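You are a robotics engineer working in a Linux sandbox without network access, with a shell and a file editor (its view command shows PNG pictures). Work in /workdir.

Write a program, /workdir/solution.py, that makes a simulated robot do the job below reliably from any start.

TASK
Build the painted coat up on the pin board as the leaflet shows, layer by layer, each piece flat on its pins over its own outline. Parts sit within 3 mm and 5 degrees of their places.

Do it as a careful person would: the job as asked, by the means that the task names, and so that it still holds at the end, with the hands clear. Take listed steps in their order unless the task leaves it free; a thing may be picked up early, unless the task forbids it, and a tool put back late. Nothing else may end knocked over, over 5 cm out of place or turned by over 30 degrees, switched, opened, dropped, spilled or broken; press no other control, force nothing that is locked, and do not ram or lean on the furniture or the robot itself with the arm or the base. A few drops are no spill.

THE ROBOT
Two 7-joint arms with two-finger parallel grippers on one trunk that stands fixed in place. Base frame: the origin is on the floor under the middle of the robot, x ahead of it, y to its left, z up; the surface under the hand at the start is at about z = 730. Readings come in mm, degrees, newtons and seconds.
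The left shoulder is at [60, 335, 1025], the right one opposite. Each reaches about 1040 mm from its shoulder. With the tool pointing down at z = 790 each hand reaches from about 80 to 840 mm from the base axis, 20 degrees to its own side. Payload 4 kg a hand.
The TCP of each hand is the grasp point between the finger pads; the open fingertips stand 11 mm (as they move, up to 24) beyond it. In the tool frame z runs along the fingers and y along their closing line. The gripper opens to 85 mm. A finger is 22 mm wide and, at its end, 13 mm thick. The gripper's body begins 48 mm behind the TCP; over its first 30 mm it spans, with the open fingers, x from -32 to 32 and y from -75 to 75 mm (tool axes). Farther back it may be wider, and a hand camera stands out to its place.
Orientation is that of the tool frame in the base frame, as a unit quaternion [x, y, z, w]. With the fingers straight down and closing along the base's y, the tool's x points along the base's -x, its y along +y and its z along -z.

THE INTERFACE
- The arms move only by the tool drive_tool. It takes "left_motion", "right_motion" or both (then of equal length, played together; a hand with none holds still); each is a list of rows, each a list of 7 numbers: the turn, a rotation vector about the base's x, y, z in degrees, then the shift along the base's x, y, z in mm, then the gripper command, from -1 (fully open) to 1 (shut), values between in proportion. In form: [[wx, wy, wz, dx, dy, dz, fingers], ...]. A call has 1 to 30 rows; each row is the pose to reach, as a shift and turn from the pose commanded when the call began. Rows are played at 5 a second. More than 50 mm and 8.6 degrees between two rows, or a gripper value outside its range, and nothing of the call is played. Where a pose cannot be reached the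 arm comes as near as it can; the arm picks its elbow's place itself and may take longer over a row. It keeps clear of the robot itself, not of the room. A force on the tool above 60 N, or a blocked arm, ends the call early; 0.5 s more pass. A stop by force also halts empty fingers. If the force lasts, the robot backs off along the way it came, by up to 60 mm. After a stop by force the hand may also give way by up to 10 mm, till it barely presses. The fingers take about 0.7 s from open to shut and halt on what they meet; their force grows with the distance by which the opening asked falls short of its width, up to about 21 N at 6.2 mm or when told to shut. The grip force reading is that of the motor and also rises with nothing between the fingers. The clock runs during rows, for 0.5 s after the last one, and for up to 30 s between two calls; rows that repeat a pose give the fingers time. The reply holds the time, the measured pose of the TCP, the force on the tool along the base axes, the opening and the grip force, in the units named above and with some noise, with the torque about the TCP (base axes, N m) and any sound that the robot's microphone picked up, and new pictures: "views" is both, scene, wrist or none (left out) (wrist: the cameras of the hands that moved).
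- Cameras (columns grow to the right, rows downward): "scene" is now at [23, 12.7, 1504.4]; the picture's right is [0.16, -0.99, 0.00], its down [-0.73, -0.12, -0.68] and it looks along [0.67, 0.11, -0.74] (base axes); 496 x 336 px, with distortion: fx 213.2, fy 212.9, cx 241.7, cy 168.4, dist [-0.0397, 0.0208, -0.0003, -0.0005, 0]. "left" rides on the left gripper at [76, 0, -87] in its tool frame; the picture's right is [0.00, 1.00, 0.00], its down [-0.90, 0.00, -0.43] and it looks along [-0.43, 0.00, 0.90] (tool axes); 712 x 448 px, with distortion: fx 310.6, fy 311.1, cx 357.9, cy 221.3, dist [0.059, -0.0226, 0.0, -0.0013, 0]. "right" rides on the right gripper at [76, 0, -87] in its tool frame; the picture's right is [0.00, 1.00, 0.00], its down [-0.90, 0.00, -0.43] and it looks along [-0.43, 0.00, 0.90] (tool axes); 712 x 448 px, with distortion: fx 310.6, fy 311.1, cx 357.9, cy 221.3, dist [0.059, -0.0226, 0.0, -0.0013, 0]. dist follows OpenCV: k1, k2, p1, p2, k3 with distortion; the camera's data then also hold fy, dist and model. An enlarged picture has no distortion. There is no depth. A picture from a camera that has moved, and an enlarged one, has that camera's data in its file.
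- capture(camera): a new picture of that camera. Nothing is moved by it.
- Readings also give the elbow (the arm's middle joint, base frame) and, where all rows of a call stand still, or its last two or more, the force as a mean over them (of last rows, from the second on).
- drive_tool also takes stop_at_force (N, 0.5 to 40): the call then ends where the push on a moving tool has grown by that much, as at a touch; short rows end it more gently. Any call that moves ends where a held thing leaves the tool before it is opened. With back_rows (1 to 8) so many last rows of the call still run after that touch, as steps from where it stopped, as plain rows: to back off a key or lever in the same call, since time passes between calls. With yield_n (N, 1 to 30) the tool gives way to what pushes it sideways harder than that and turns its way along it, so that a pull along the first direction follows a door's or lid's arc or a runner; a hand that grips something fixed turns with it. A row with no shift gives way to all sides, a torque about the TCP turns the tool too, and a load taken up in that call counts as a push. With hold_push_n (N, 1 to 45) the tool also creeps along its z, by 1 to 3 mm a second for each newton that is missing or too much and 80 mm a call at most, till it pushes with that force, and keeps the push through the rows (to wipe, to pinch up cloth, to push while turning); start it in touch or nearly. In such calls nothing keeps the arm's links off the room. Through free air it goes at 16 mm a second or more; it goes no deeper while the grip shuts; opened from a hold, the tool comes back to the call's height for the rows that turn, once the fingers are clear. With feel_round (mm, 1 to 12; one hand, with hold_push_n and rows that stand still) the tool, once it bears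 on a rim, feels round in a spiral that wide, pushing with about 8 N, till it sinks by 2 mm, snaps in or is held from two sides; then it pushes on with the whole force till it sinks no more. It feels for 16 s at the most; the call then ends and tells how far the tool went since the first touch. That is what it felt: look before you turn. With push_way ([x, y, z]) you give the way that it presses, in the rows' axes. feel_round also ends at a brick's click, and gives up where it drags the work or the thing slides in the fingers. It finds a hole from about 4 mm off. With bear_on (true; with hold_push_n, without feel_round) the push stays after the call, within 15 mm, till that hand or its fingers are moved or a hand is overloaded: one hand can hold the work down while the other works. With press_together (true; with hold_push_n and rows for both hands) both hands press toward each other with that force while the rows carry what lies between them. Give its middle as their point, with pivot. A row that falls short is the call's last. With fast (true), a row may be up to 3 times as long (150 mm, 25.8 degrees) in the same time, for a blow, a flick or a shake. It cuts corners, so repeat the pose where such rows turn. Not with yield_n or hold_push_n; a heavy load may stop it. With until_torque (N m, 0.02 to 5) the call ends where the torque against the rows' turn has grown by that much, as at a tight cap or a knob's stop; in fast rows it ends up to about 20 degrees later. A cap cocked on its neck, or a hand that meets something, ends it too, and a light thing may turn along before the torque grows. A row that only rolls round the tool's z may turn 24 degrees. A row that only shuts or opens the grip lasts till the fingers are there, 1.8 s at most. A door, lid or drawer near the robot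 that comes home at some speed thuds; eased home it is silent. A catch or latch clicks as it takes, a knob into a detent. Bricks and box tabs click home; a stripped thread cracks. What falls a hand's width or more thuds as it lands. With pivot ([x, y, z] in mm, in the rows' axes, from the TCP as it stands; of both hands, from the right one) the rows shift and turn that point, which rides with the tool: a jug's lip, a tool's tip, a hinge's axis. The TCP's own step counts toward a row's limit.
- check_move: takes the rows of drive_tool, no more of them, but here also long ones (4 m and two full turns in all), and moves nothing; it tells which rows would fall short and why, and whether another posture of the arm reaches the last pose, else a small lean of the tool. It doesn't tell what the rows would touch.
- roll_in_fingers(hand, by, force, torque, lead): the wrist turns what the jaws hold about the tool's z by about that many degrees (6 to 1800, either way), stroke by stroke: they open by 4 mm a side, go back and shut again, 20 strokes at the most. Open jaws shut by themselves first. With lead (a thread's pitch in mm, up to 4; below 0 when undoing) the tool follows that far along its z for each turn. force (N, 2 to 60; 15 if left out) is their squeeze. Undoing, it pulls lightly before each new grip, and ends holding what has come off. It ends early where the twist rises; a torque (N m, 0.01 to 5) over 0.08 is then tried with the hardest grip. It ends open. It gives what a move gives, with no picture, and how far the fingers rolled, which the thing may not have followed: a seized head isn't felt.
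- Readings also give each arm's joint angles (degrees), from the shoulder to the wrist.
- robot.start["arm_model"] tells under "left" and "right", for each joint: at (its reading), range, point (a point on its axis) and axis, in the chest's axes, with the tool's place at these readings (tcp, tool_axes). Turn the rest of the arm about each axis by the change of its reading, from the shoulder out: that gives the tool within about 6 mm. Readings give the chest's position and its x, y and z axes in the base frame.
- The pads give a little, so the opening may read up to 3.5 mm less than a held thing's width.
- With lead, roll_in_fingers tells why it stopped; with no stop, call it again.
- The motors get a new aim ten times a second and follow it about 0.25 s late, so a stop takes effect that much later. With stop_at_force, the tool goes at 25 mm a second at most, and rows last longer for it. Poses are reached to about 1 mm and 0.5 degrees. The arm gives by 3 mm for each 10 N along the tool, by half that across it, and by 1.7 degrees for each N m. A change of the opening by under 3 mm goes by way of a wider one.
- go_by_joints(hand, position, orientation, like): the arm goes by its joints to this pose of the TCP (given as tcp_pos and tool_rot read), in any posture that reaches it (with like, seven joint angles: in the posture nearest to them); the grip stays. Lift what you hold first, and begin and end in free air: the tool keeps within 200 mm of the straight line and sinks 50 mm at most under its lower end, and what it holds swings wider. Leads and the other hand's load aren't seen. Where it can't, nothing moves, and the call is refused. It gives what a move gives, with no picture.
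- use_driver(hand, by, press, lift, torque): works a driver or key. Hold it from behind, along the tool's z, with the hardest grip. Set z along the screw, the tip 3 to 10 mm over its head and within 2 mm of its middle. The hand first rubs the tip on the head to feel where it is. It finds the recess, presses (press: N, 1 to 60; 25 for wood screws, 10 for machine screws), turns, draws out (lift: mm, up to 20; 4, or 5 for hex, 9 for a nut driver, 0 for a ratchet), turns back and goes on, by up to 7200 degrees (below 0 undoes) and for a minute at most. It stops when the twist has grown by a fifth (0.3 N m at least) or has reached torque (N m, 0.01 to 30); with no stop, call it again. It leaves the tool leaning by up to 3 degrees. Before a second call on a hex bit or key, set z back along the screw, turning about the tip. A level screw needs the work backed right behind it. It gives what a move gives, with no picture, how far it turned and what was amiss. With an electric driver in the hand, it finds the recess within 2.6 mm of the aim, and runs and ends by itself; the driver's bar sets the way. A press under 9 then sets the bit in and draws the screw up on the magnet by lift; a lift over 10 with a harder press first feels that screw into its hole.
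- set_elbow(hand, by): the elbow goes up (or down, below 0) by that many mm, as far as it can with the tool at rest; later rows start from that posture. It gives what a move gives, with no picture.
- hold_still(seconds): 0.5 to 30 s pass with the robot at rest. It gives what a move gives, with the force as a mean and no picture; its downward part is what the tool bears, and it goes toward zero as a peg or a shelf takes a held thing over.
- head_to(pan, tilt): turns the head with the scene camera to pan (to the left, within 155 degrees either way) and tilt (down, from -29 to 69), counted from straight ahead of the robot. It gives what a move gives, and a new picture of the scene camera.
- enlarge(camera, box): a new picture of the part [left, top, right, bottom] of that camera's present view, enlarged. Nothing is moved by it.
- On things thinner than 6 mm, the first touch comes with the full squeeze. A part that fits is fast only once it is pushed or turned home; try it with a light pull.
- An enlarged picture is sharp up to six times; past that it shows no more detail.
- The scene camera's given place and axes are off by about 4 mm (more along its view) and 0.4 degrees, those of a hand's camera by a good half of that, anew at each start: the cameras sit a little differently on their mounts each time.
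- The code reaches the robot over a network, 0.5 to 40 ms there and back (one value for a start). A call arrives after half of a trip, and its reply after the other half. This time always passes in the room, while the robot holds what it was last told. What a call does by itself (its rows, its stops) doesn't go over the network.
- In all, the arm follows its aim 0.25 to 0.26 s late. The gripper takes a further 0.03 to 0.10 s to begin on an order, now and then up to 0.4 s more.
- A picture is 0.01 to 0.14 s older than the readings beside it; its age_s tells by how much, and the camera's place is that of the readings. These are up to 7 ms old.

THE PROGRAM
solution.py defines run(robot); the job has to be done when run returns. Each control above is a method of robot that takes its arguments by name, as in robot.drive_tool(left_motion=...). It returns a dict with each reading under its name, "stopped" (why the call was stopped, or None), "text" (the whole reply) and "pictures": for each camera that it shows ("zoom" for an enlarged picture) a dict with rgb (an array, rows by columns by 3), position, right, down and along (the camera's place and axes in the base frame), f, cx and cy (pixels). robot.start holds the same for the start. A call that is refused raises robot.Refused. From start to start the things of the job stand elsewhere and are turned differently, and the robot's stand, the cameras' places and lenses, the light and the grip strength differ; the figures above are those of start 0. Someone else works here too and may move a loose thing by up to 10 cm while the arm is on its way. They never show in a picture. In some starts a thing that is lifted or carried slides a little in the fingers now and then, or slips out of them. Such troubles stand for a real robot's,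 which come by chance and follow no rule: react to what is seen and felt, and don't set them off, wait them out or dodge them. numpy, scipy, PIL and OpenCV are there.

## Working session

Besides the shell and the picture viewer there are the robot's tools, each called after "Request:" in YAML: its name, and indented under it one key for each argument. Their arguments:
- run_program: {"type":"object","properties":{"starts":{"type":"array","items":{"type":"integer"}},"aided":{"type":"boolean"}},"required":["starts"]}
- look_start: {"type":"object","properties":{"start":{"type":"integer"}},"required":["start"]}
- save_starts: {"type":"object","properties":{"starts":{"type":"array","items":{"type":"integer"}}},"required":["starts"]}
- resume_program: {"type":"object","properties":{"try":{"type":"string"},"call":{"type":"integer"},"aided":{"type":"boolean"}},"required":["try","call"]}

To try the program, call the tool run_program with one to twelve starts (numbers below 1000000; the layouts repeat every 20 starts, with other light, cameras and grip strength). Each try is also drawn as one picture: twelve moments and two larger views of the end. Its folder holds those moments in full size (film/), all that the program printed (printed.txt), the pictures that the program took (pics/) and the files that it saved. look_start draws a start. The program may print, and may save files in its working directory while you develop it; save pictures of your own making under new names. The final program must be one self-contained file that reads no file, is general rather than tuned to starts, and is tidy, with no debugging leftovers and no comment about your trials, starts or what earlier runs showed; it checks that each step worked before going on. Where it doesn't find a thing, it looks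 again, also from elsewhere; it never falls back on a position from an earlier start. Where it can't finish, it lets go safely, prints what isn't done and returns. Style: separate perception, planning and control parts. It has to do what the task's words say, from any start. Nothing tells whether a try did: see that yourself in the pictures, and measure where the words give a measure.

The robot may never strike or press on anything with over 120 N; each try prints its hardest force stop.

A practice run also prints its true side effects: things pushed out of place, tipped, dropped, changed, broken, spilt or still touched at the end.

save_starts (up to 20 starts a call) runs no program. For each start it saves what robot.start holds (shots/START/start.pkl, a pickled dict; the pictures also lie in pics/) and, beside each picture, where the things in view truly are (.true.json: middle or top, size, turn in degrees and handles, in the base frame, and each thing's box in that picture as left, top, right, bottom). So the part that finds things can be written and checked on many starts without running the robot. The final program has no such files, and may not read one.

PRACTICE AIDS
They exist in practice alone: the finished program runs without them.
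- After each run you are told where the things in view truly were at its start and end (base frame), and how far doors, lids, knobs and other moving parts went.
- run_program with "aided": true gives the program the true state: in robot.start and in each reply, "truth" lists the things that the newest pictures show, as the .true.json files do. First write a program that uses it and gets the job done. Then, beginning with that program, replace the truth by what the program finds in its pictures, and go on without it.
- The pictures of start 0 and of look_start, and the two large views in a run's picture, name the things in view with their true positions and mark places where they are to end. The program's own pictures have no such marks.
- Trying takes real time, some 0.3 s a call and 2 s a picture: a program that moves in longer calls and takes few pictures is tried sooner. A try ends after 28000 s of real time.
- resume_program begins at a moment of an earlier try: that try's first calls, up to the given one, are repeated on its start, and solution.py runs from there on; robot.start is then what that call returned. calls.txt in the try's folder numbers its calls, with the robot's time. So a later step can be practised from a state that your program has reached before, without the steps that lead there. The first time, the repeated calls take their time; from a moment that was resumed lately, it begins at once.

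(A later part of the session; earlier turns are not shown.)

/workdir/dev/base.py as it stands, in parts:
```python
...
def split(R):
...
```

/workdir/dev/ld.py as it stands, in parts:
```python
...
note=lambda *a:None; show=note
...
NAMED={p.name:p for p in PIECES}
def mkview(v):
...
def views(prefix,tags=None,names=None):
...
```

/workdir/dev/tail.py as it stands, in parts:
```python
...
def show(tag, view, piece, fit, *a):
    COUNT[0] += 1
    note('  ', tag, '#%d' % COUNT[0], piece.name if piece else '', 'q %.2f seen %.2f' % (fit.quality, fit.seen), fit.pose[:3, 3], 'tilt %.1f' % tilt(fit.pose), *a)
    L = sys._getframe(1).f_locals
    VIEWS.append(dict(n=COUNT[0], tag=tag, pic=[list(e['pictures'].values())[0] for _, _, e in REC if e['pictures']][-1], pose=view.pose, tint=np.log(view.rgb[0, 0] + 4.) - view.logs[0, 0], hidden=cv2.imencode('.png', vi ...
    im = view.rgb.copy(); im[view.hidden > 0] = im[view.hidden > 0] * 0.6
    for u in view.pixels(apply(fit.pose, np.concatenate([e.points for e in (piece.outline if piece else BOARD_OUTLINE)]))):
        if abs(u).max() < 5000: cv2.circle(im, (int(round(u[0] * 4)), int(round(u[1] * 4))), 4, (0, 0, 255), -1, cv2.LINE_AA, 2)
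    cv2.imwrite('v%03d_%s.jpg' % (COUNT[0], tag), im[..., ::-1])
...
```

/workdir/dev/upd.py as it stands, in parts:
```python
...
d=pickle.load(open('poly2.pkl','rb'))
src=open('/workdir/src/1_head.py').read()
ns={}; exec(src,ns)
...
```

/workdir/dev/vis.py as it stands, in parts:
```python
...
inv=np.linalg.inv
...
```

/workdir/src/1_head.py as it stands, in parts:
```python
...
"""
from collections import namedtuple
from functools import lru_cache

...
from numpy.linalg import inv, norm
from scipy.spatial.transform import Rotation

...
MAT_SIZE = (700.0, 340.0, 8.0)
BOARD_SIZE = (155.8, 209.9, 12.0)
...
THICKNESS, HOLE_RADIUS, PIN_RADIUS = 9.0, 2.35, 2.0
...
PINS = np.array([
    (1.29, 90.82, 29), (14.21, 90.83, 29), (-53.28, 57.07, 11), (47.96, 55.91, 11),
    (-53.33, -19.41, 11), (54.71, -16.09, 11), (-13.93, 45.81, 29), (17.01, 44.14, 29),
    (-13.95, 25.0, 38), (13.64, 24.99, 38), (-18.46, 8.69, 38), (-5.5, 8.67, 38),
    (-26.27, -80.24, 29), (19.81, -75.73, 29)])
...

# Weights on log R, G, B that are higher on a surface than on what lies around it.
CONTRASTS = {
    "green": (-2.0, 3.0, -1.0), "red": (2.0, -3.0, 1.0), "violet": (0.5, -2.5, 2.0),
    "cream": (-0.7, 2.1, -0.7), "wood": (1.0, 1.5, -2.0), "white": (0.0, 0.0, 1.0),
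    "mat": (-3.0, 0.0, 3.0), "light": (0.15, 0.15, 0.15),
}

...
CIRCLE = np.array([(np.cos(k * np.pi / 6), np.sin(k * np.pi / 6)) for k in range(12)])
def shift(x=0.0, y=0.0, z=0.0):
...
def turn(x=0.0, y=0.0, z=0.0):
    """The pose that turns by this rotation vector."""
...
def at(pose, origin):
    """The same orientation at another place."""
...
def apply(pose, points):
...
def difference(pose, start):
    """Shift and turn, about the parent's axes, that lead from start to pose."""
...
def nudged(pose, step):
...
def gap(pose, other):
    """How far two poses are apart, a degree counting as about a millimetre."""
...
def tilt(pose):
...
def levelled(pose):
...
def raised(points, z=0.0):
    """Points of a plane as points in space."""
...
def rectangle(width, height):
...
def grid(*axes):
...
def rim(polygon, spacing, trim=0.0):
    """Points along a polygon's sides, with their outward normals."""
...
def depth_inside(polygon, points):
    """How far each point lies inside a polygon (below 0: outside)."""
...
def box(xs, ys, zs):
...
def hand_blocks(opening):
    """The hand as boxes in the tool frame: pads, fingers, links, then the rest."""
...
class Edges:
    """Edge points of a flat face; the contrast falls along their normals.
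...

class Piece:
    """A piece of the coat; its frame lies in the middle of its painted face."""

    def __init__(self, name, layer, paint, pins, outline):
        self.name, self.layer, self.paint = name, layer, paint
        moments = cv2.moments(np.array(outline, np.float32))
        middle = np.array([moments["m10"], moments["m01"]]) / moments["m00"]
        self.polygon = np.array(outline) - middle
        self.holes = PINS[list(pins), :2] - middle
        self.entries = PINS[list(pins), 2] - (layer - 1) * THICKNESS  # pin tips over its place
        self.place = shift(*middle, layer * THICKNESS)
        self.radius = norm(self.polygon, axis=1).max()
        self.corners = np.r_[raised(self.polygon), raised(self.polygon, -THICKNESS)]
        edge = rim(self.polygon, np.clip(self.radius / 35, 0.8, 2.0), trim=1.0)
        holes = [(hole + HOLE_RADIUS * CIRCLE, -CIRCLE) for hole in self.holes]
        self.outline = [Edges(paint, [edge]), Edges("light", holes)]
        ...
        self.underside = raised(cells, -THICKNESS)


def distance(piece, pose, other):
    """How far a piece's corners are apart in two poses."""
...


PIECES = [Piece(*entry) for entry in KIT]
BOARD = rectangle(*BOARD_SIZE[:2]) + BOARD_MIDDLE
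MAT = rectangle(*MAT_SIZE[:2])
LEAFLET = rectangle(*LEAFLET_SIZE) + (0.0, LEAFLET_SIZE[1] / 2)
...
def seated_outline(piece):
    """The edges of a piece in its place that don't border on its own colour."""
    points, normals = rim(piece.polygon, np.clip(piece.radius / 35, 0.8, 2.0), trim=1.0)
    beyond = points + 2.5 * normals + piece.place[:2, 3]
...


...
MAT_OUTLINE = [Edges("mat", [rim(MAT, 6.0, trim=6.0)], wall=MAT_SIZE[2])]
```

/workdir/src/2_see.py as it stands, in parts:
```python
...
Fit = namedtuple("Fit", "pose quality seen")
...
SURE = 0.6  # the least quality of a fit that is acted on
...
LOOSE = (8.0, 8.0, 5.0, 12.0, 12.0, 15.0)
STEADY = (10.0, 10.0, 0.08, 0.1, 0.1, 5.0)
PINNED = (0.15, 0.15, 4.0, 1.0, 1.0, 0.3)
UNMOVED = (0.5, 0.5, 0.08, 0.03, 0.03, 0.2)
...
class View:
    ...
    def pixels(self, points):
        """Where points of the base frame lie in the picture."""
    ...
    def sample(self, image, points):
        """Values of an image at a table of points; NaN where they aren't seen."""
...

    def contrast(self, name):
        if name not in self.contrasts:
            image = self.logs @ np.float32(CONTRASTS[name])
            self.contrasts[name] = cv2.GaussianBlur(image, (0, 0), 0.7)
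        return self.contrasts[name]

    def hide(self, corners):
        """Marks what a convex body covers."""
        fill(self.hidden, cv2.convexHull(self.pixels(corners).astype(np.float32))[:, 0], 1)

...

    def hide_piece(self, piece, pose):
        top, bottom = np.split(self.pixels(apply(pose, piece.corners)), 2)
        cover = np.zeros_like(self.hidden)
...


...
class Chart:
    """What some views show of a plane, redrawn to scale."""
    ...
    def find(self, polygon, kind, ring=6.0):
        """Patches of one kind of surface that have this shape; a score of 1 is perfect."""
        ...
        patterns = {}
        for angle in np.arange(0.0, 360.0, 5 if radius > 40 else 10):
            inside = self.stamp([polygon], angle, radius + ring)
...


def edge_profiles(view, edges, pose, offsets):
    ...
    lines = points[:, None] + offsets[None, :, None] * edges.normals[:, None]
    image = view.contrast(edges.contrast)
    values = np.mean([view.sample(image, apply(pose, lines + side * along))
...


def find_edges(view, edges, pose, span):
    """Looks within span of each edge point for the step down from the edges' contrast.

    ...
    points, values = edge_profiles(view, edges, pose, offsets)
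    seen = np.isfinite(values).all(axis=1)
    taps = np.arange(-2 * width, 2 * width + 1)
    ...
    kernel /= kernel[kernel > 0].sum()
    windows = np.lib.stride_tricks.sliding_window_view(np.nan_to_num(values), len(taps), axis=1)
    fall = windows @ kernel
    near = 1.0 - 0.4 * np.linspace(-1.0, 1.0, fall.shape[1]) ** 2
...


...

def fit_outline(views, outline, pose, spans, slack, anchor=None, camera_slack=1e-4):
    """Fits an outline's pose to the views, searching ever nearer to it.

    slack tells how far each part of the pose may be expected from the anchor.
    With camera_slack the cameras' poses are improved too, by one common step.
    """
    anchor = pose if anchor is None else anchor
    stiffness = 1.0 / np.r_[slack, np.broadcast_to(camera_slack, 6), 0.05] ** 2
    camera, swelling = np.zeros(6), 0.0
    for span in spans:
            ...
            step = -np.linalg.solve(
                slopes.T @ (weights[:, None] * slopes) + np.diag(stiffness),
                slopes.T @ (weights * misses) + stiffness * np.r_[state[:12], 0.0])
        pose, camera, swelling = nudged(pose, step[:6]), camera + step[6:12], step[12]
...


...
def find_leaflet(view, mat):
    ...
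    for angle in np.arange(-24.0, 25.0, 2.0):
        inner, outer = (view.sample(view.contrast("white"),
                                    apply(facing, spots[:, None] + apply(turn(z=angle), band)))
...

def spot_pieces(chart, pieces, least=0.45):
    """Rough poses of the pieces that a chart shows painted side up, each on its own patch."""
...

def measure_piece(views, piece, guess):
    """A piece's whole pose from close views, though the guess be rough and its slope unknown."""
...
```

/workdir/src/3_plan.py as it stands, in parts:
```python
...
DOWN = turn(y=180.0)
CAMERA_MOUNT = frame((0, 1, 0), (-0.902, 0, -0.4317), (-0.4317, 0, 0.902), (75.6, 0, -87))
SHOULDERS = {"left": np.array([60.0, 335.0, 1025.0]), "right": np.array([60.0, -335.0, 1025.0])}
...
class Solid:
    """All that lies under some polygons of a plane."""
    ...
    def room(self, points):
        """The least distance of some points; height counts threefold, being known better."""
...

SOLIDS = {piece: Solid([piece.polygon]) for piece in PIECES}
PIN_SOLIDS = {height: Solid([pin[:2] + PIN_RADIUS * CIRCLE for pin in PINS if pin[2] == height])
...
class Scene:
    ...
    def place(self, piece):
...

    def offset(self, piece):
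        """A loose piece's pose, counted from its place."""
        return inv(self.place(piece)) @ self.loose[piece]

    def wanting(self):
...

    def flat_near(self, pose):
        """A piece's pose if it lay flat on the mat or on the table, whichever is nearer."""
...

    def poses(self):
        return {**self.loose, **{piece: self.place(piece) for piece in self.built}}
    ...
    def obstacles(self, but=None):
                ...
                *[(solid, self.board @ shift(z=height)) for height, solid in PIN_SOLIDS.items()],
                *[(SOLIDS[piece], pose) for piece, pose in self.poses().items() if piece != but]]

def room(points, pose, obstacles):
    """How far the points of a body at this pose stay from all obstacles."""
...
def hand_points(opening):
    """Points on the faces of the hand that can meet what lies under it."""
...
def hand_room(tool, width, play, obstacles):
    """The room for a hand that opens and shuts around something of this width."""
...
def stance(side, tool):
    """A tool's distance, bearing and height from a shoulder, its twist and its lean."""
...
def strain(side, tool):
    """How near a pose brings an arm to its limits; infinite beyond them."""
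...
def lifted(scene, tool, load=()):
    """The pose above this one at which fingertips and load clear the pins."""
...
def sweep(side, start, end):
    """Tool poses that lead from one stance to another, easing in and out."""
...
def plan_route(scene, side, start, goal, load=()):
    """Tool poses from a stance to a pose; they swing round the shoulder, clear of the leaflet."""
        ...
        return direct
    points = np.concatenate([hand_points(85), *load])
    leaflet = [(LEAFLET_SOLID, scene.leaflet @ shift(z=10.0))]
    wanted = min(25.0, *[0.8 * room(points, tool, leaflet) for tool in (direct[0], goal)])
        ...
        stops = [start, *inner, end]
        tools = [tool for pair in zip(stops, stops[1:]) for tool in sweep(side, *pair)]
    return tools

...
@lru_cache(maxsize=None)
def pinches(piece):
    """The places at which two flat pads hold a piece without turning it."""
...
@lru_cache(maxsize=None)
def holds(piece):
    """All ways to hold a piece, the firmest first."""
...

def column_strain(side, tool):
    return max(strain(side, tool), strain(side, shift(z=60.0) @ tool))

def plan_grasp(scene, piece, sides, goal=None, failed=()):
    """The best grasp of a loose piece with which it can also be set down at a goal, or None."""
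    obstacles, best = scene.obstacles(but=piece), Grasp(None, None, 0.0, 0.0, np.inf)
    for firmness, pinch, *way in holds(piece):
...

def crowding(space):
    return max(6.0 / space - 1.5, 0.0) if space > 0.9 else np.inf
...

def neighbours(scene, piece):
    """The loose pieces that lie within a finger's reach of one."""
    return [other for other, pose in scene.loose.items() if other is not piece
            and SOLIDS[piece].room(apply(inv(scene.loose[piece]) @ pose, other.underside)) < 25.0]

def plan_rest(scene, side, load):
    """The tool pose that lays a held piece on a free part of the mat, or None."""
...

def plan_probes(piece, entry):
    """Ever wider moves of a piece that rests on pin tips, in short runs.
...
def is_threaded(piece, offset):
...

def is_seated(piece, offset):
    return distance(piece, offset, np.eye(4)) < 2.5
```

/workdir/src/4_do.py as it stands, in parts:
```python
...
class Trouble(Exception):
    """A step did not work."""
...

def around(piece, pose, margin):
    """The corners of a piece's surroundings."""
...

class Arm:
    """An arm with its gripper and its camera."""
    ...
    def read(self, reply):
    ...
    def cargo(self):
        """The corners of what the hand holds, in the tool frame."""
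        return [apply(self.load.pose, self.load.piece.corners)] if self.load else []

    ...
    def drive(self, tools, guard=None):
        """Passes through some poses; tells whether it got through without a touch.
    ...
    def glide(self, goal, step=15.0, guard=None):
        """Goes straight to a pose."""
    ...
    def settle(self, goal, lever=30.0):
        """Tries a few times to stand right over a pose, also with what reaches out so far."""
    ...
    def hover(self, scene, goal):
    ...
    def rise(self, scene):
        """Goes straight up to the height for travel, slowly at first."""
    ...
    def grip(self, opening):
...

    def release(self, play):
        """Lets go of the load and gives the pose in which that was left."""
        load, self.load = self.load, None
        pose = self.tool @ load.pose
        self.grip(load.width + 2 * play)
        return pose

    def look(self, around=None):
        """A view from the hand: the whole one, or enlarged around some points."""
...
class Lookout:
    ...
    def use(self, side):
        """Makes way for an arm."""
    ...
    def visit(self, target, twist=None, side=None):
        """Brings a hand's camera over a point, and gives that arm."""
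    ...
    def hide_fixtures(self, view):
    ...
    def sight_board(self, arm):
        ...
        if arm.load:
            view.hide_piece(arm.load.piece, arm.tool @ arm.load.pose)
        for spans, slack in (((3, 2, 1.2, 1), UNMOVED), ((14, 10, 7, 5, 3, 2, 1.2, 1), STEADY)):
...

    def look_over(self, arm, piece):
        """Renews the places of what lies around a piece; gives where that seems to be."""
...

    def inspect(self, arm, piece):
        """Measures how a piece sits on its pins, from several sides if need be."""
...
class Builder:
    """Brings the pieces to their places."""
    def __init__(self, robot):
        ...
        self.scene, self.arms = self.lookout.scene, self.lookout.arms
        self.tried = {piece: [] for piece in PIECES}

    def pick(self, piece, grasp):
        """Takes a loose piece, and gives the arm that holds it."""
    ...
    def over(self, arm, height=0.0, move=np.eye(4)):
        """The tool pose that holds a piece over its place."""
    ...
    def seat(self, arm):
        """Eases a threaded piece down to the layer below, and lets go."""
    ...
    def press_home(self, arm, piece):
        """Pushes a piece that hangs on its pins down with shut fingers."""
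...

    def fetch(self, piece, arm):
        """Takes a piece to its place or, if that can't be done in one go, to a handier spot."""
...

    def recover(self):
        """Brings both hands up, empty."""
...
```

```bash
cd /workdir; cat > dev/ed.py <<'EOF'
H,S,P,D='/workdir/src/1_head.py','/workdir/src/2_see.py','/workdir/src/3_plan.py','/workdir/src/4_do.py'
def sub(f,a,b,n=1):
    s=open(f).read(); assert s.count(a)>=1,(f,a); assert n==0 or s.count(a)==1,('many',a); open(f,'w').write(s.replace(a,b))
def swap(f,start,end,new):
    """replaces from the text start up to (not including) the text end"""
    s=open(f).read(); assert s.count(start)==1,(start,s.count(start)); i=s.index(start); j=s.index(end,i+len(start)) if end else len(s); open(f,'w').write(s[:i]+new+s[j:])
EOF
git init -q 2>/dev/null; git add src dev/*.py dev/*.sh 2>/dev/null; git -c user.name=x -c user.email=x@x commit -qm "first full version" ; cd dev; python - <<'EOF'
from ed import *
swap(H,'# Weights on log R, G, B','\n\n\n# ---','''# Weights on log R, G, B that are higher on a surface than on what lies around it.
CONTRASTS = {
    "green": [(-2.0, 3.0, -1.0)], "red": [(2.0, -3.0, 1.0)], "violet": [(0.5, -2.5, 2.0)],
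    "cream": [(-0.7, 2.1, -0.7), (-3.0, 5.0, -2.0)], "wood": [(1.0, 1.5, -2.0)],
    "white": [(0.0, 0.0, 1.0)], "mat": [(-3.0, 0.0, 3.0)], "light": [(0.15, 0.15, 0.15)],
}''')
swap(H,'class Piece:','def distance','''class Face:
    """A side of a piece that can lie uppermost; its frame lies in the middle of it.

    paintward is the way in which the piece's painted side looks.
    """

    def __init__(self, piece, paint, polygon, holes, paintward, thickness=THICKNESS):
        self.piece, self.paint, self.polygon, self.holes = piece, paint, polygon, holes
        self.paintward, self.thickness = np.array(paintward, float), thickness
        self.radius = norm(polygon, axis=1).max()
        self.corners = np.r_[raised(polygon), raised(polygon, -thickness)]
        self.edge = rim(polygon, np.clip(self.radius / 35, 0.8, 2.0), trim=1.0)
        self.outline = [Edges(paint, [self.edge], wall=thickness * (paint == "wood"))]
        if len(holes):
            self.outline.append(
                Edges("light", [(hole + HOLE_RADIUS * CIRCLE, -CIRCLE) for hole in holes]))
        cells = grid(*[np.arange(-self.radius, self.radius, 3.0)] * 2)
        cells = np.r_[cells[depth_inside(polygon, cells) > 0], rim(polygon, 3.0)[0]]
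        self.underside = raised(cells, -thickness)


class Piece(Face):
    """A piece of the coat, as its painted face. A narrow one can also stand on edge."""

    def __init__(self, name, layer, paint, pins, outline):
        moments = cv2.moments(np.array(outline, np.float32))
        middle = np.array([moments["m10"], moments["m01"]]) / moments["m00"]
        polygon, holes = np.array(outline) - middle, PINS[list(pins), :2] - middle
        super().__init__(self, paint, polygon, holes, (0, 0, 1))
        self.name, self.place = name, shift(*middle, layer * THICKNESS)
        self.entries = PINS[list(pins), 2] - (layer - 1) * THICKNESS  # pin tips over its place
        self.faces = [self, Face(self, "wood", polygon[::-1] * (-1, 1), holes * (-1, 1), (0, 0, -1))]
        width, length = np.sort(np.ptp(polygon, axis=0))
        if width < 30.0:
            self.faces.append(Face(self, "wood", rectangle(length, THICKNESS), (), (0, 1, 0), width))


''')
swap(H,'def distance','PIECES =','''def distance(face, pose, other):
    """How far a piece's corners are apart in two poses."""
    return norm(apply(pose, face.corners) - apply(other, face.corners), axis=1).max()


''')
sub(H,"rim(piece.polygon, np.clip(piece.radius / 35, 0.8, 2.0), trim=1.0)","piece.edge")
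# several contrasts
swap(S,'    def contrast(self','    def hide(','''    def contrast(self, name):
        """The pictures in which a kind of surface stands out."""
        if name not in self.contrasts:
            self.contrasts[name] = [cv2.GaussianBlur(self.logs @ np.float32(weights), (0, 0), 0.7)
                                    for weights in CONTRASTS[name]]
        return self.contrasts[name]

''')
swap(S,'    image = view.contrast(edges.contrast)','def find_edges','''    values = [np.mean([view.sample(image, apply(pose, lines + side * along))
                       for side in (-0.5, 0.0, 0.5)], axis=0)
              for image in view.contrast(edges.contrast)]
    return points, np.array(values)


''')
sub(S,"seen = np.isfinite(values).all(axis=1)","seen = np.isfinite(values[0]).all(axis=1)")
sub(S,"len(taps), axis=1)\n    fall = windows @ kernel","len(taps), axis=2)\n    fall = (windows @ kernel).max(axis=0)")
sub(S,'view.contrast("white"),','view.contrast("white")[0],')
sub(S,'''def fit_outline(views, outline, pose, spans, slack, anchor=None, camera_slack=1e-4):''','''def fit_outline(views, outline, pose, spans, slack, anchor=None, axes=np.eye(3), camera_slack=1e-4):''')
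sub(S,'''    slack tells how far each part of the pose may be expected from the anchor.
''','''    slack tells how far the pose may be from the anchor, along and about the axes.
''')
sub(S,'''    stiffness = 1.0 / np.r_[slack, np.broadcast_to(camera_slack, 6), 0.05] ** 2
''','''    parts = block_diag(axes, axes, np.eye(7)) / np.r_[slack, np.broadcast_to(camera_slack, 6), 0.05]
    stiffness = parts @ parts.T
''')
sub(S,"+ np.diag(stiffness),","+ stiffness,")
sub(S,"+ stiffness * np.r_[state[:12], 0.0])","+ stiffness @ np.r_[state[:12], 0.0])")
sub(H,"from scipy.spatial","from scipy.linalg import block_diag\nfrom scipy.spatial")
sub(S,"PINNED =","SLIDING = (8.0, 2.0, 5.0, 0.1, 12.0, 3.0)  # in the axes of the hand that holds it\nPINNED =")
swap(S,'def measure_piece',None,'''def measure_face(view, face, guess):
    """A piece's whole pose from a close view, though the guess be rough and its slope unknown."""
    near = np.clip(face.radius / 8, 4.0, 8.0)
    spins = (0, 180) if face.radius > 20.0 else (0, 120, 240)
    slopes = [(0.0, 0.0), *(20.0 * CIRCLE[::3]), *(30.0 * CIRCLE[np.arange(12) % 3 > 0]),
              *(45.0 * CIRCLE[::3])]
    best = Fit(guess, 0.0, 0.0)
    for count, slope in enumerate(slopes):
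        for spin in spins:
            fit = fit_outline([view], face.outline, guess @ turn(*slope) @ turn(z=spin),
                              (near, near, 3.0, 2.0, 1.4, 1.0, 1.0), LOOSE)
            if fit.quality > best.quality and fit.seen > 0.4 and tilt(fit.pose) < 65.0:
                best = fit
        if best.quality > 0.8 and (count >= 4 or tilt(inv(guess) @ best.pose) < 4.0):
            break
    return best


def steadied(view, face, fit, anchor):
    """Prefers the height and slope of an anchor, since one view tells little of these."""
    firm = fit_outline([view], face.outline, fit.pose, (1.4, 1.0, 1.0), STEADY, anchor)
    note('      steadied', fit.quality, firm.quality, difference(fit.pose, firm.pose))  #DEV
    agree = firm.quality > fit.quality - 0.08 and distance(face, firm.pose, fit.pose) < 3.5
    return firm if agree else fit


def measure_held(view, face, guess, tool):
    """A piece's pose between the pads, which let it slide and swing but not roll."""
    normal = guess[:3, 2]
    roll = np.degrees(normal @ tool[:3, 1]) * np.cross(tool[:3, 1], normal)
    anchor = nudged(guess, np.r_[np.zeros(3), roll])
    fits = [fit_outline([view], face.outline, guess, (*wide, 3.0, 2.0, 1.4, 1.0, 1.0), SLIDING,
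                        anchor, tool[:3, :3]) for wide in ((), (9.0, 7.0, 5.0))]
    return fits[fits[1].quality > fits[0].quality + 0.05]


def paint_up_front(view, face, pose):
    """The pose of a piece on edge, turned so that its painted side is where it is seen."""
    side = np.sign(apply(inv(pose), view.pose[:3, 3])[1])
    along = np.linspace(-0.6, 0.6, 15) * face.radius
    top, wall = (np.nanmedian(view.sample(view.logs, apply(pose, grid(along, [y], [z]))[None])[0], 0)
                 for y, z in ((0.0, 0.0), (side * THICKNESS / 2, -face.thickness * 0.4)))
    painted = (wall - top) @ CONTRASTS[face.piece.paint][-1] > 0.12
    note('paint_up_front', side, (wall - top) @ CONTRASTS[face.piece.paint][-1])  #DEV
    return pose if painted == (side > 0) else pose @ turn(z=180.0)
''')
sub(S,'''    def hide_piece(self, piece, pose):
        top, bottom = np.split(self.pixels(apply(pose, piece.corners)), 2)''','''    def hide_piece(self, face, pose):
        top, bottom = np.split(self.pixels(apply(pose, face.corners)), 2)''')
# planning
sub(P,"SOLIDS = {piece: Solid([piece.polygon]) for piece in PIECES}","SOLIDS = {face: Solid([face.polygon]) for piece in PIECES for face in piece.faces}")
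swap(P,'    def flat_near','    def poses','''    def uppermost(self, piece):
        """The face by which a loose piece is known, or None."""
        return next((face for face in piece.faces if face in self.loose), None)

    def flat_near(self, face, pose):
        """A piece's pose if it lay flat on the mat or on the table, whichever is nearer."""
        levels = self.mat[2, 3] + face.thickness - np.array([0.0, MAT_SIZE[2]])
        return at(levelled(pose), (*pose[:2, 3], levels[abs(levels - pose[2, 3]).argmin()]))

    def admits(self, face, pose):
        """Whether a piece could lie there, not sunk into the board or the table."""
        corners = apply(inv(self.board) @ pose, face.corners)
        floor = np.where(depth_inside(BOARD, corners) > 3.0, 0.0, -BOARD_SIZE[2] - MAT_SIZE[2])
        return (corners[:, 2] > floor - 5.0).all()

''')
sub(P,'''*[(SOLIDS[piece], pose) for piece, pose in self.poses().items() if piece != but]]''','''*[(SOLIDS[face], pose) for face, pose in self.poses().items() if face != but]]''')
sub(P,'''    points = np.concatenate([hand_points(85), *load])
''','''    points = np.concatenate([hand_points(85), *load])
''')
sub(P,'''        tools = [tool for pair in zip(stops, stops[1:]) for tool in sweep(side, *pair)]
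    return tools''','''        tools = [tool for pair in zip(stops, stops[1:]) for tool in sweep(side, *pair)]
    return [lifted(scene, tool, load) for tool in tools]''')
swap(P,'def pinches(piece)','    for angle','''def pinches(face):
    """The places at which two flat pads hold a piece without turning it."""
    points, best = rim(face.polygon, 0.5)[0], {}
''')
swap(P,'def holds(piece)','def column_strain','''def holds(face):
    """All ways to hold a piece, first those that are firm and face its paint."""
    pitches = (0.0, 12.0, 25.0) if face is face.piece else (0.0, 20.0, 35.0, 50.0)
    ways = []
    for pinch in pinches(face):
        if abs(pinch.pose[:3, 1] @ face.paintward) < 0.3:
            for flip, pitch in grid((0.0, 180.0), np.union1d(pitches, np.negative(pitches))):
                facing = -(pinch.pose @ turn(z=flip) @ turn(y=pitch) @ DOWN)[:3, 2] @ face.paintward
                cost = pinch.cost + np.degrees(np.arccos(np.clip(facing, -1.0, 1.0))) / 8
                ways += [(cost + spare - 2.0, pinch, flip, pitch, face.thickness - spare)
                         for spare in (2.0, 3.5, 5.0)]
    return sorted(ways, key=lambda way: way[0])


''')
s=open(P).read(); i=s.index('def plan_grasp'); j=s.index('def crowding')
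s=s[:i]+s[i:j].replace('scene, piece,','scene, face,').replace('but=piece','but=face').replace('holds(piece)','holds(face)').replace('loose[piece]','loose[face]')+s[j:]
i=s.index('def neighbours'); j=s.index('def plan_rest')
s=s[:i]+s[i:j].replace('scene, piece','scene, face').replace('is not piece','is not face').replace('[piece]','[face]')+s[j:]
open(P,'w').write(s)
swap(P,'def plan_rest','def plan_probes','''def letting_go(load):
    """How a hand lets a piece go over a level floor, its paint turned up as far as need be.

    Gives the tool's pose and the points over which the piece then falls flat.
    """
    paint = (DOWN @ load.pose)[:3, :3] @ load.face.paintward
    axis = np.cross(paint, (0.0, 0.0, 1.0))
    slope = np.degrees(np.arctan2(norm(axis), paint[2]))
    axis /= max(norm(axis), 1e-9)
    lean = min(slope, np.clip(slope - 55.0, 45.0, 80.0))
    tool = turn(*lean * axis) @ DOWN
    corners = apply(tool @ load.pose, load.face.corners)
    foot = corners[corners[:, 2].argmin()]
    fallen = foot + apply(turn(*(slope - lean) * axis), corners - foot)
    hand = apply(tool, np.concatenate(hand_blocks(load.width)))[:, 2].min() - 1.0 - lean / 15
    origin = np.r_[fallen.mean(axis=0)[:2], min(foot[2], hand)]
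    hull = cv2.convexHull(np.float32(np.r_[corners, fallen] - origin)[:, :2].copy())[:, 0]
    return shift(*-origin) @ tool, raised(rim(hull, 5.0)[0])


def plan_rest(scene, side, load):
    """A free spot of the mat for a held piece, and the tool's poses at and after letting go."""
    tool, ground = letting_go(load)
    tools = [tool, tool @ shift(z=-load.face.radius - 20.0)]
    obstacles, options = scene.obstacles()[2:], []
    for x, y, spin in grid(np.arange(-300.0, 301.0, 25.0), np.arange(-125.0, 126.0, 25.0),
                           np.arange(0.0, 360.0, 30.0)):
        spot = scene.mat @ shift(x, y) @ turn(z=spin)
        if (abs(apply(inv(scene.mat) @ spot, ground)[:, :2]) < MAT[2]).all():
            offset = difference(spot @ tool @ load.pose, scene.board)
            options.append((sum(strain(side, spot @ part) for part in tools)
                            + norm(offset[:2]) / 100 + abs(offset[5]) / 90, spot))
    best_cost, best = np.inf, None
    for cost, spot in sorted(options, key=lambda option: option[0]):
        if cost >= best_cost:
            break
        cost += crowding(room(ground, spot, obstacles) / 6)
        if cost < best_cost:
            cost += crowding(min(hand_room(spot @ part, load.width, 8.0, obstacles) / 3
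                                 for part in tools))
        if cost < best_cost:
            best_cost, best = cost, (spot, *[spot @ part for part in tools])
    return best


''')
sub(P,'''def is_seated(piece, offset):
    return distance(piece, offset, np.eye(4)) < 2.5''','''def is_seated(piece, offset):
    return is_threaded(piece, offset) and apply(offset, raised(piece.polygon))[:, 2].max() < 2.5''')
# control
swap(D,'def around','class Arm','''def around(face, pose, margin):
    """The corners of a piece's surroundings."""
    low, high = face.polygon.min(axis=0) - margin, face.polygon.max(axis=0) + margin
    return apply(pose, box(*zip(low, high), (0.0, -face.thickness)))


class Load:
    """A piece in a hand; the anchor is its pose there as touch has told it."""

    def __init__(self, face, width, pose):
        self.face, self.width = face, width
        self.pose = self.anchor = pose


''')
sub(D,'load.piece.corners','load.face.corners')
sub(D,'arm.load.piece','arm.load.face',0)
swap(D,'    def release','    def look(','''    def release(self, play):
        opening, self.load = self.load.width + 2 * play, None
        self.grip(opening)

''')
swap(D,'    def look_over','    def inspect','''    def look_over(self, arm, face):
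        """Renews the places of what lies around a piece; gives where that may be."""
        scene, view = self.scene, arm.look()
        self.hide_fixtures(view)
        plane = at(scene.mat, (*scene.loose[face][:2, 3], scene.mat[2, 3] + THICKNESS))
        found = spot_pieces(Chart([view], plane, (440.0, 440.0), 1.5), scene.wanting(), 0.3)
        guesses = [scene.loose[face]]
        if face in found:
            guesses.insert(0 if found[face].score > SURE else 1, found[face].pose)
        scene.loose.update({piece: match.pose for piece, match in found.items()
                            if match.score > SURE and scene.uppermost(piece) in (piece, None)})
        note('look_over', {p.name: round(m.score, 2) for p, m in found.items()})  #DEV
        for other, pose in scene.loose.items():
            view.hide_piece(other, pose)
        scene.mat = fit_outline([view], MAT_OUTLINE, scene.mat, (10, 6, 3),
                                (4.0, 4.0, 0.01, 0.01, 0.01, 0.5)).pose
        return guesses

    def measure(self, arm, face, guess, margin=14.0):
        """Renews a loose piece's pose from a close view; tells whether that worked."""
        view = arm.look(around(face, guess, margin))
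        fit = measure_face(view, face, guess)
        fit = steadied(view, face, fit, self.scene.flat_near(face, fit.pose))
        show('measure', view, face, fit)  #DEV
        if fit.quality < SURE or not self.scene.admits(face, fit.pose):
            return False
        on_edge = face.paintward[1]
        self.scene.loose[face] = paint_up_front(view, face, fit.pose) if on_edge else fit.pose
        return True

    def confirm(self, piece, twist):
        """Measures a piece and its neighbours where it is thought to be; gives the arm or None."""
        scene, face = self.scene, self.scene.uppermost(piece)
        if face is None:
            return None
        arm = self.visit(scene.loose[face][:3, 3], twist)
        if not any(self.measure(arm, face, guess) for guess in self.look_over(arm, face)):
            del scene.loose[face]
            return None
        for other in neighbours(scene, face):
            self.measure(arm, other, scene.loose[other])
        return arm

    def scan(self, piece, spot, twist):
        """Looks around a point for a piece that may lie any way up, on top of anything."""
        scene = self.scene
        arm = self.visit(spot, twist)
        view = arm.look()
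        view.hide(apply(scene.leaflet, raised(LEAFLET)))
        for other, pose in scene.poses().items():
            if other.paint == piece.paint:
                view.hide_piece(other, pose)
        offers = []
        for height, size in ((THICKNESS, (560.0, 440.0)), (45.0, (320.0, 360.0))):
            middle = spot if height == THICKNESS else scene.board[:3, 3]
            chart = Chart([view], at(scene.mat, (*middle[:2], scene.mat[2, 3] + height)), size, 1.5)
            offers += [(match, face) for face in piece.faces
                       for match in chart.find(face.polygon, face.paint)[:2] if match.score > 0.2]
        note('scan', spot, [(piece.faces.index(f), round(m.score, 2), m.pose[:3, 3].round()) for m, f in offers])  #DEV
        for match, face in sorted(offers, key=lambda offer: -offer[0].score)[:4]:
            if self.measure(arm, face, match.pose, 30.0):
                return

    def locate(self, piece, twist):
        """Finds and measures a piece, looking ever farther; gives the arm that saw it."""
        spots = apply(self.scene.mat, raised([(0, 0), (-230, 0), (230, 0), (-400, 0), (400, 0)]))
        searches = [partial(self.scan, piece, spot, twist) for spot in spots]
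        for search in [None, self.survey, *searches]:
            if search:
                search()
            if arm := self.confirm(piece, twist):
                return arm
        raise Trouble("it was not found")

    def in_hand(self, arm):
        """Measures anew how a piece lies in the hand."""
        load = arm.load
        guess = arm.tool @ load.pose
        view = arm.look(around(load.face, guess, 10.0))
        free = measure_held(view, load.face, guess, arm.tool)
        fit = steadied(view, load.face, free, arm.tool @ load.anchor)
        show('in_hand', view, load.face, fit, difference(fit.pose, guess), arm.opening, 'SLID' * (fit is free))  #DEV
        if fit.quality < 0.4:
            raise Trouble("it was not seen in the hand")
        load.pose = inv(arm.tool) @ fit.pose
        if fit is free:
            load.anchor = load.pose

''')
sub(H,"from functools import lru_cache","from functools import lru_cache, partial")
swap(D,'    def pick(','    def offset','''    def pick(self, face, grasp):
        """Takes a loose piece, and gives the arm that holds it."""
        scene, arm = self.scene, self.lookout.use(grasp.side)
        note('grasp', grasp.side, grasp.width, grasp.play, grasp.cost, stance(grasp.side, scene.loose[face] @ grasp.tool), stance(grasp.side, scene.place(face.piece) @ grasp.tool))  #DEV
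        arm.asked = grasp.width + 2 * grasp.play
        expected = scene.loose[face]
        self.tried[face].append(grasp.tool)
        arm.hover(scene, shift(z=20.0) @ expected @ grasp.tool)
        if (not self.lookout.measure(arm, face, expected)
                or distance(face, scene.loose[face], expected) > 6.0):
            raise Trouble("it was not where it had been seen")
        goal = scene.loose[face] @ grasp.tool
        above = shift(z=face.thickness + 5.0) @ goal
        if not arm.glide(above, 4.0, guard=5.0):
            raise Trouble("the hand met something above it")
        arm.settle(above)
        if not arm.glide(goal, 1.5, guard=4.0) and gap(goal, arm.tool) > 3.0:
            raise Trouble("a finger met something beside it")
        note('   at grasp', difference(goal, arm.tool), arm.opening)  #DEV
        arm.grip(grasp.width - 10.0)
        note('   gripped', grasp.width, arm.opening)  #DEV
        arm.load = Load(face, grasp.width, inv(arm.tool) @ scene.loose[face])
        try:
            if not grasp.width - 4.0 < arm.opening < grasp.width + 2.5:
                raise Trouble("the fingers missed it")
            if face is face.piece:
                self.lookout.in_hand(arm)
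        except Trouble:
            arm.release(grasp.play + 1.0)
            raise
        del scene.loose[face]
        arm.rise(scene)
        return arm

    def lay_down(self, arm):
        """Puts what a hand holds on a free part of the mat, painted side up."""
        scene, piece = self.scene, arm.load.face.piece
        plan = plan_rest(scene, arm.side, arm.load)
        if plan is None:
            raise Trouble("there is no room to lay it down")
        spot, goal, away = plan
        note('lay_down', spot[:3, 3], stance(arm.side, goal), tilt(goal @ arm.load.pose))  #DEV
        arm.hover(scene, goal)
        arm.glide(shift(z=0.5) @ goal, 4.0, guard=4.0)
        scene.loose[piece] = spot @ shift(z=THICKNESS)
        arm.release(8.0)
        arm.glide(away, 6.0)
        arm.rise(scene)

''')
swap(D,'    def fetch','    def recover','''    def move_aside(self, face):
        """Lays a piece, or else one that is in its way, where it is easier to take."""
        for other in [face, *neighbours(self.scene, face)]:
            grasp = plan_grasp(self.scene, other, SHOULDERS, None, self.tried[other])
            if grasp:
                self.lay_down(self.pick(other, grasp))
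                return
        raise Trouble("there is no room to take it")

    def advance(self, piece, attempt):
        """Takes a piece a step further; tells whether it is in its place."""
        scene = self.scene
        arm = self.lookout.locate(piece, (180.0, 90.0, 270.0)[attempt % 3])
        face = scene.uppermost(piece)
        if face is not piece:
            self.move_aside(face)
            return False
        if not is_threaded(piece, scene.offset(piece)):
            grasp = (plan_grasp(scene, piece, [arm.side], scene.place(piece), self.tried[piece])
                     or plan_grasp(scene, piece, SHOULDERS, scene.place(piece), self.tried[piece]))
            if grasp is None:
                self.move_aside(piece)
                return False
            arm = self.pick(piece, grasp)
            self.thread(arm)
            self.seat(arm)
        for _ in range(3):
            self.lookout.inspect(arm, piece)
            if is_seated(piece, scene.offset(piece)):
                return True
            if is_threaded(piece, scene.offset(piece)):
                self.press_home(arm, piece)
        return False

''')
sub(D,"self.tried = {piece: [] for piece in PIECES}","self.tried = defaultdict(list)")
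sub(H,"from collections import namedtuple","from collections import defaultdict, namedtuple")
sub(D,"load, piece = arm.load, arm.load.face","load, piece = arm.load, arm.load.face")
T='/workdir/dev/tail.py'
sub(T,"piece.name if piece else ''","(piece.piece.name + ['', ' BACK', ' EDGE'][piece.piece.faces.index(piece)]) if piece else ''")
sub(T,"piece=piece and piece.name","piece=piece and piece.piece.name, face=piece and piece.piece.faces.index(piece)")
open(T,'a').write('''
DROP = @DROP@
if DROP:
    _thread = Builder.thread; _done = set()
    def thread(self, arm):
        piece = arm.load.face
        if piece not in _done and (DROP == 1 or piece.name in DROP):
            _done.add(piece); rng = np.random.default_rng(int(abs(arm.tool[0, 3]) * 100))
            tools = plan_route(self.scene, arm.side, arm.stance(), lifted(self.scene, self.over(arm), arm.cargo()), arm.cargo())
            far = rng.uniform(0, 170); k = min(i for i, t in enumerate(tools) if norm(t[:2, 3] - tools[-1][:2, 3]) <= far)
            arm.aim = arm.tool
            if k > 1: arm.drive(tools[:max(k - 4, 1)])
            rest = (tools + tools[-1:] * 8)[max(k - 4, 1):][:12]
            g = lambda w: 1 - 2 * w / 85
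            rows = [[*np.roll(difference(t, arm.aim), 3).tolist(), g(arm.load.width + 5) if 2 <= i < 7 else g(arm.asked)] for i, t in enumerate(rest)]
            e = arm.robot.drive_tool(**{arm.side + '_motion': rows}); arm.read(e); arm.aim = arm.tool if e['stopped'] else rest[-1]
            arm.load = None; arm.grip(arm.asked)
            note('DROPPED', piece.name, far)
            raise Trouble('dropped for a test')
        _thread(self, arm)
    Builder.thread = thread
''')
EOF
cd ..; cat > dev/mk.sh <<'EOF'
#!/bin/bash
cd /workdir
if [ "$1" = final ]; then cat src/[0-9]_*.py | grep -v '#DEV$' > solution.py; else cat src/[0-9]_*.py dev/tail.py | sed "s/@DROP@/${1:-0}/" > solution.py; fi
python -c "import ast;ast.parse(open('solution.py').read())" && wc -l solution.py
EOF
dev/mk.sh 1; python -m pyflakes solution.py 2>&1 | head; cat > dev/k2.py <<'EOF'
from ld import *
for v in views('018',['in_hand'],['belt','belt ties']):
    p=NAMED[v['piece']]; w=mkview(v); tool=v['pose']@inv(CAMERA_MOUNT)
    f=measure_held(w,p,v['guess'],tool); print(v['run'][-2:],v['n'],v['piece'][-4:],'%.2f %.2f'%(v['q'],f.quality),difference(inv(tool)@f.pose,inv(tool)@v['guess']), 'roll %.2f'%np.degrees(f.pose[:3,2]@tool[:3,1]))
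EOF
cd dev; python k2.py
```

```text
1691 solution.py
python3.13: No module named pyflakesbash: git: command not found
Traceback (most recent call last):
  File "/workdir/dev/k2.py", line 4, in <module>
    f=measure_held(w,p,v['guess'],tool); print(v['run'][-2:],v['n'],v['piece'][-4:],'%.2f %.2f'%(v['q'],f.quality),difference(inv(tool)@f.pose,inv(tool)@v['guess']), 'roll %.2f'%np.degrees(f.pose[:3,2]@tool[:3,1]))
  File "/workdir/src/2_see.py", line 329, in measure_held
    return fits[fits[1].quality > fits[0].quality + 0.05]
           ~~~~^^^^^^^^^^^^^^^^^^^^^^^^^^^^^^^^^^^^^^^^^^
TypeError: list indices must be integers or slices, not numpy.bool
```

```bash
cd /workdir; mkdir -p bak; cp runs/018_start20/solution.py bak/018.py; cd dev; python - <<'EOF'
from ed import *
sub(S,'''    fits = [fit_outline([view], face.outline, guess, (*wide, 3.0, 2.0, 1.4, 1.0, 1.0), SLIDING,
                        anchor, tool[:3, :3]) for wide in ((), (9.0, 7.0, 5.0))]
    return fits[fits[1].quality > fits[0].quality + 0.05]''','''    near, far = (fit_outline([view], face.outline, guess, (*wide, 3.0, 2.0, 1.4, 1.0, 1.0),
                             SLIDING, anchor, tool[:3, :3]) for wide in ((), (9.0, 7.0, 5.0)))
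    return far if far.quality > near.quality + 0.05 else near''')
EOF
python k2.py; cd ..; dev/mk.sh 1; wc -l src/*
```

```text
20 69 belt 0.74 0.87 [ 0.84 -0.15 -0.29  0.12 -0.37 -0.76] roll 0.15
20 70 belt 0.72 0.86 [ 0.63 -0.01 -1.07  0.09 -0.13  0.13] roll -0.03
20 72 belt 0.74 0.90 [ 0.63  0.26 -1.47  0.11  0.14  0.08] roll -0.02
20 78 ties 0.70 0.87 [-0.04  1.63 -0.13 -0.08  0.01  1.18] roll -0.00
20 79 ties 0.96 0.95 [ 0.29 -0.2  -0.69 -0.06  0.48 -0.03] roll 0.00
20 81 ties 0.96 0.93 [ 0.17  0.25 -0.64 -0.07  0.24 -0.1 ] roll 0.00
22 70 belt 0.81 0.97 [-0.19 -0.02  0.1   0.16  0.25  0.06] roll 0.00
22 71 belt 0.67 0.81 [ 14.33   1.18 -15.32   0.05 -11.19  -0.39] roll -0.12
22 73 belt 0.79 0.84 [ 0.24  0.2   0.15  0.17 -0.73  0.17] roll -0.00
22 79 ties 0.60 0.84 [-0.29 -0.62 -0.51 -0.18  0.06  0.59] roll 0.01
22 80 ties 0.94 0.93 [ 0.24  0.03 -0.99 -0.22  0.34 -0.31] roll 0.00
22 82 ties 0.95 0.92 [ 0.65  0.   -0.84 -0.19  0.23 -0.09] roll 0.00
24 70 belt 0.35 0.78 [ 0.06 -0.89 -0.26 -0.35  1.17 -0.29] roll 0.00
24 73 belt 0.65 0.77 [-0.57  0.53  0.05 -0.48 -5.93 -0.65] roll -0.03
24 74 belt 0.88 0.81 [ 1.24 -0.41 -3.04 -4.09  1.32 -0.39] roll 0.01
24 76 belt 0.83 0.84 [ 0.78  0.1  -1.52 -0.67  0.94  0.09] roll -0.00
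24 82 ties 0.48 0.88 [ 0.07  0.02 -0.11  0.09 -0.13  0.21] roll -0.00
24 83 ties 0.95 0.91 [ 0.52  0.68 -0.93 -0.04  0.57  0.01] roll 0.00
24 85 ties 0.95 0.90 [ 0.26 -0.26 -0.73  0.02  0.26 -0.12] roll 0.00
25 69 belt 0.64 0.89 [ 0.51  0.14  3.44 -0.01  8.97 -0.71] roll 0.05
25 72 belt 0.75 0.91 [ 0.56 -0.1  -0.71 -0.06 -1.11  0.07] roll 0.00
25 73 belt 0.63 0.81 [ 14.83   0.43 -16.38  -0.02 -18.    -0.28] roll -0.06
25 75 belt 0.66 0.80 [ 0.94 -0.27 -0.06  0.01 -0.9   0.12] roll 0.00
25 81 ties 0.83 0.94 [-0.1   0.39 -0.46  0.03  0.18  0.32] roll -0.00
25 82 ties 0.77 0.72 [ 1.8  -0.25 -1.08  0.18 -2.15  0.  ] roll -0.00
25 84 ties 0.69 0.67 [ 0.13 -0.17 -0.29  0.65 -0.06  0.09] roll 0.00
25 86 ties 0.81 0.78 [ 0.36 -0.03  0.16  0.55 -0.12 -0.02] roll -0.00
1691 solution.py
  312 src/1_head.py
  340 src/2_see.py
  393 src/3_plan.py
  585 src/4_do.py
 1630 total
```

```bash
cd /workdir/dev; python - <<'EOF'
from ed import *
sub(S,"    return far if far.quality > near.quality + 0.05 else near","    return far if far.quality > near.quality + 0.2 else near")
EOF
python k2.py | grep -E "^(22 71|25 73|25 69|24 73)"; cd ..; dev/mk.sh 1
```

```text
22 71 belt 0.67 0.73 [ 0.18 -0.2  -0.15  0.13 -0.63 -0.03] roll -0.00
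24 73 belt 0.65 0.77 [-0.57  0.53  0.05 -0.48 -5.93 -0.65] roll -0.03
25 69 belt 0.64 0.89 [ 0.51  0.14  3.44 -0.01  8.97 -0.71] roll 0.05
25 73 belt 0.63 0.76 [ 0.1   0.23 -0.37 -0.   -0.71  0.02] roll 0.00
1691 solution.py
```

Request:
run_program:
  starts: [37,21]
  aided: true

```text
start 37: the program ran to its end; ended at 804 s after 357 calls; force stops 0; side effects: none; picture: runs/019_start37/film.png
truly, at the start (base frame, mm): left olive sleeve middle [402.0, 338.0, 741.0], turned -39.0 degrees; right olive sleeve middle [370.0, 207.0, 742.0], turned -90.0 degrees; olive underlayer middle [370.0, 121.0, 742.0], turned -90.0 degrees; chestnut checked skirt panel middle [429.0, -160.0, 742.0], turned -76.0 degrees; brown checked skirt panel middle [330.0, -232.0, 742.0], turned -90.0 degrees; chestnut bodice middle [419.0, -350.0, 742.0], turned 106.0 degrees; violet collar middle [437.0, -249.0, 742.0], turned 21.0 degrees; cream belt ties middle [242.0, -341.0, 742.0], turned 158.0 degrees; cream belt middle [499.0, -383.0, 737.0], turned 9.0 degrees; pin board middle [380.0, -20.0, 763.0], turned -90.0 degrees; coat work mat middle [390.0, -20.0, 734.0], turned -90.0 degrees; coat leaflet middle [706.0, -105.0, 863.0], turned -97.0 degrees
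truly, at the end (base frame, mm): left olive sleeve middle [401.0, 23.0, 754.0], turned -90.0 degrees; right olive sleeve middle [388.0, 132.0, 751.0], turned -85.0 degrees; olive underlayer middle [370.0, 121.0, 742.0], turned -90.0 degrees; chestnut checked skirt panel middle [429.0, -160.0, 742.0], turned -76.0 degrees; brown checked skirt panel middle [330.0, -232.0, 742.0], turned -90.0 degrees; chestnut bodice middle [419.0, -350.0, 742.0], turned 106.0 degrees; violet collar middle [437.0, -249.0, 742.0], turned 21.0 degrees; cream belt ties middle [242.0, -341.0, 742.0], turned 158.0 degrees; cream belt middle [499.0, -383.0, 737.0], turned 9.0 degrees; pan tray leaflet middle [756.0, 690.0, 1123.0], turned 90.0 degrees
left sleeve: dropped for a test
right sleeve: dropped for a test
right sleeve: it was not found
right sleeve: it was not found
right sleeve: it was not found
right sleeve: it was not found
right sleeve: it was not found
right sleeve: it was not found
right sleeve: it was not found
right sleeve: it was not found
right sleeve: it was not found
right sleeve: it was not found
right sleeve: it was not found
Not built: ['right sleeve', 'underlayer', 'bodice', 'collar', 'chestnut skirt panel', 'brown skirt panel', 'belt', 'belt ties']
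calls 357 pictures 179 cpu 187 t [803.9]

start 21: the program ran to its end; ended at 1101 s after 450 calls; force stops 0; side effects: none; picture: runs/019_start21/film.png
truly, at the start (base frame, mm): left olive sleeve middle [503.0, 370.0, 734.0], turned -93.0 degrees; right olive sleeve middle [400.0, 241.0, 742.0], turned -163.0 degrees; olive underlayer middle [470.0, 121.0, 742.0], turned -90.0 degrees; chestnut checked skirt panel middle [430.0, -155.0, 742.0], turned -90.0 degrees; brown checked skirt panel middle [412.0, -315.0, 742.0], turned -175.0 degrees; chestnut bodice middle [549.0, -170.0, 742.0], turned -94.0 degrees; violet collar middle [643.0, -343.0, 742.0], turned 77.0 degrees; cream belt ties middle [473.0, -405.0, 739.0], turned 9.0 degrees; cream belt middle [536.0, -343.0, 742.0], turned -36.0 degrees; pin board middle [480.0, -20.0, 763.0], turned -90.0 degrees; coat work mat middle [490.0, -20.0, 734.0], turned -90.0 degrees; coat leaflet middle [780.0, 22.0, 863.0], turned -88.0 degrees
truly, at the end (base frame, mm): left olive sleeve middle [502.0, 22.0, 754.0], turned -90.0 degrees; right olive sleeve middle [487.0, 95.0, 751.0], turned -125.0 degrees; olive underlayer middle [470.0, 121.0, 742.0], turned -90.0 degrees; chestnut checked skirt panel middle [430.0, -155.0, 742.0], turned -90.0 degrees; brown checked skirt panel middle [412.0, -315.0, 742.0], turned -175.0 degrees; chestnut bodice middle [549.0, -170.0, 742.0], turned -94.0 degrees; violet collar middle [643.0, -343.0, 742.0], turned 77.0 degrees; cream belt ties middle [473.0, -405.0, 739.0], turned 9.0 degrees; cream belt middle [536.0, -343.0, 742.0], turned -36.0 degrees
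left sleeve: dropped for a test
right sleeve: dropped for a test
right sleeve: it was not found
right sleeve: it was not found
right sleeve: it was not found
right sleeve: it was not found
right sleeve: it was not found
right sleeve: it was not found
right sleeve: it was not found
right sleeve: it was not found
right sleeve: it was not found
right sleeve: it was not found
right sleeve: it was not found
Not built: ['right sleeve', 'underlayer', 'bodice', 'collar', 'chestnut skirt panel', 'brown skirt panel', 'belt', 'belt ties']
calls 450 pictures 263 cpu 405 t [1100.7]
```

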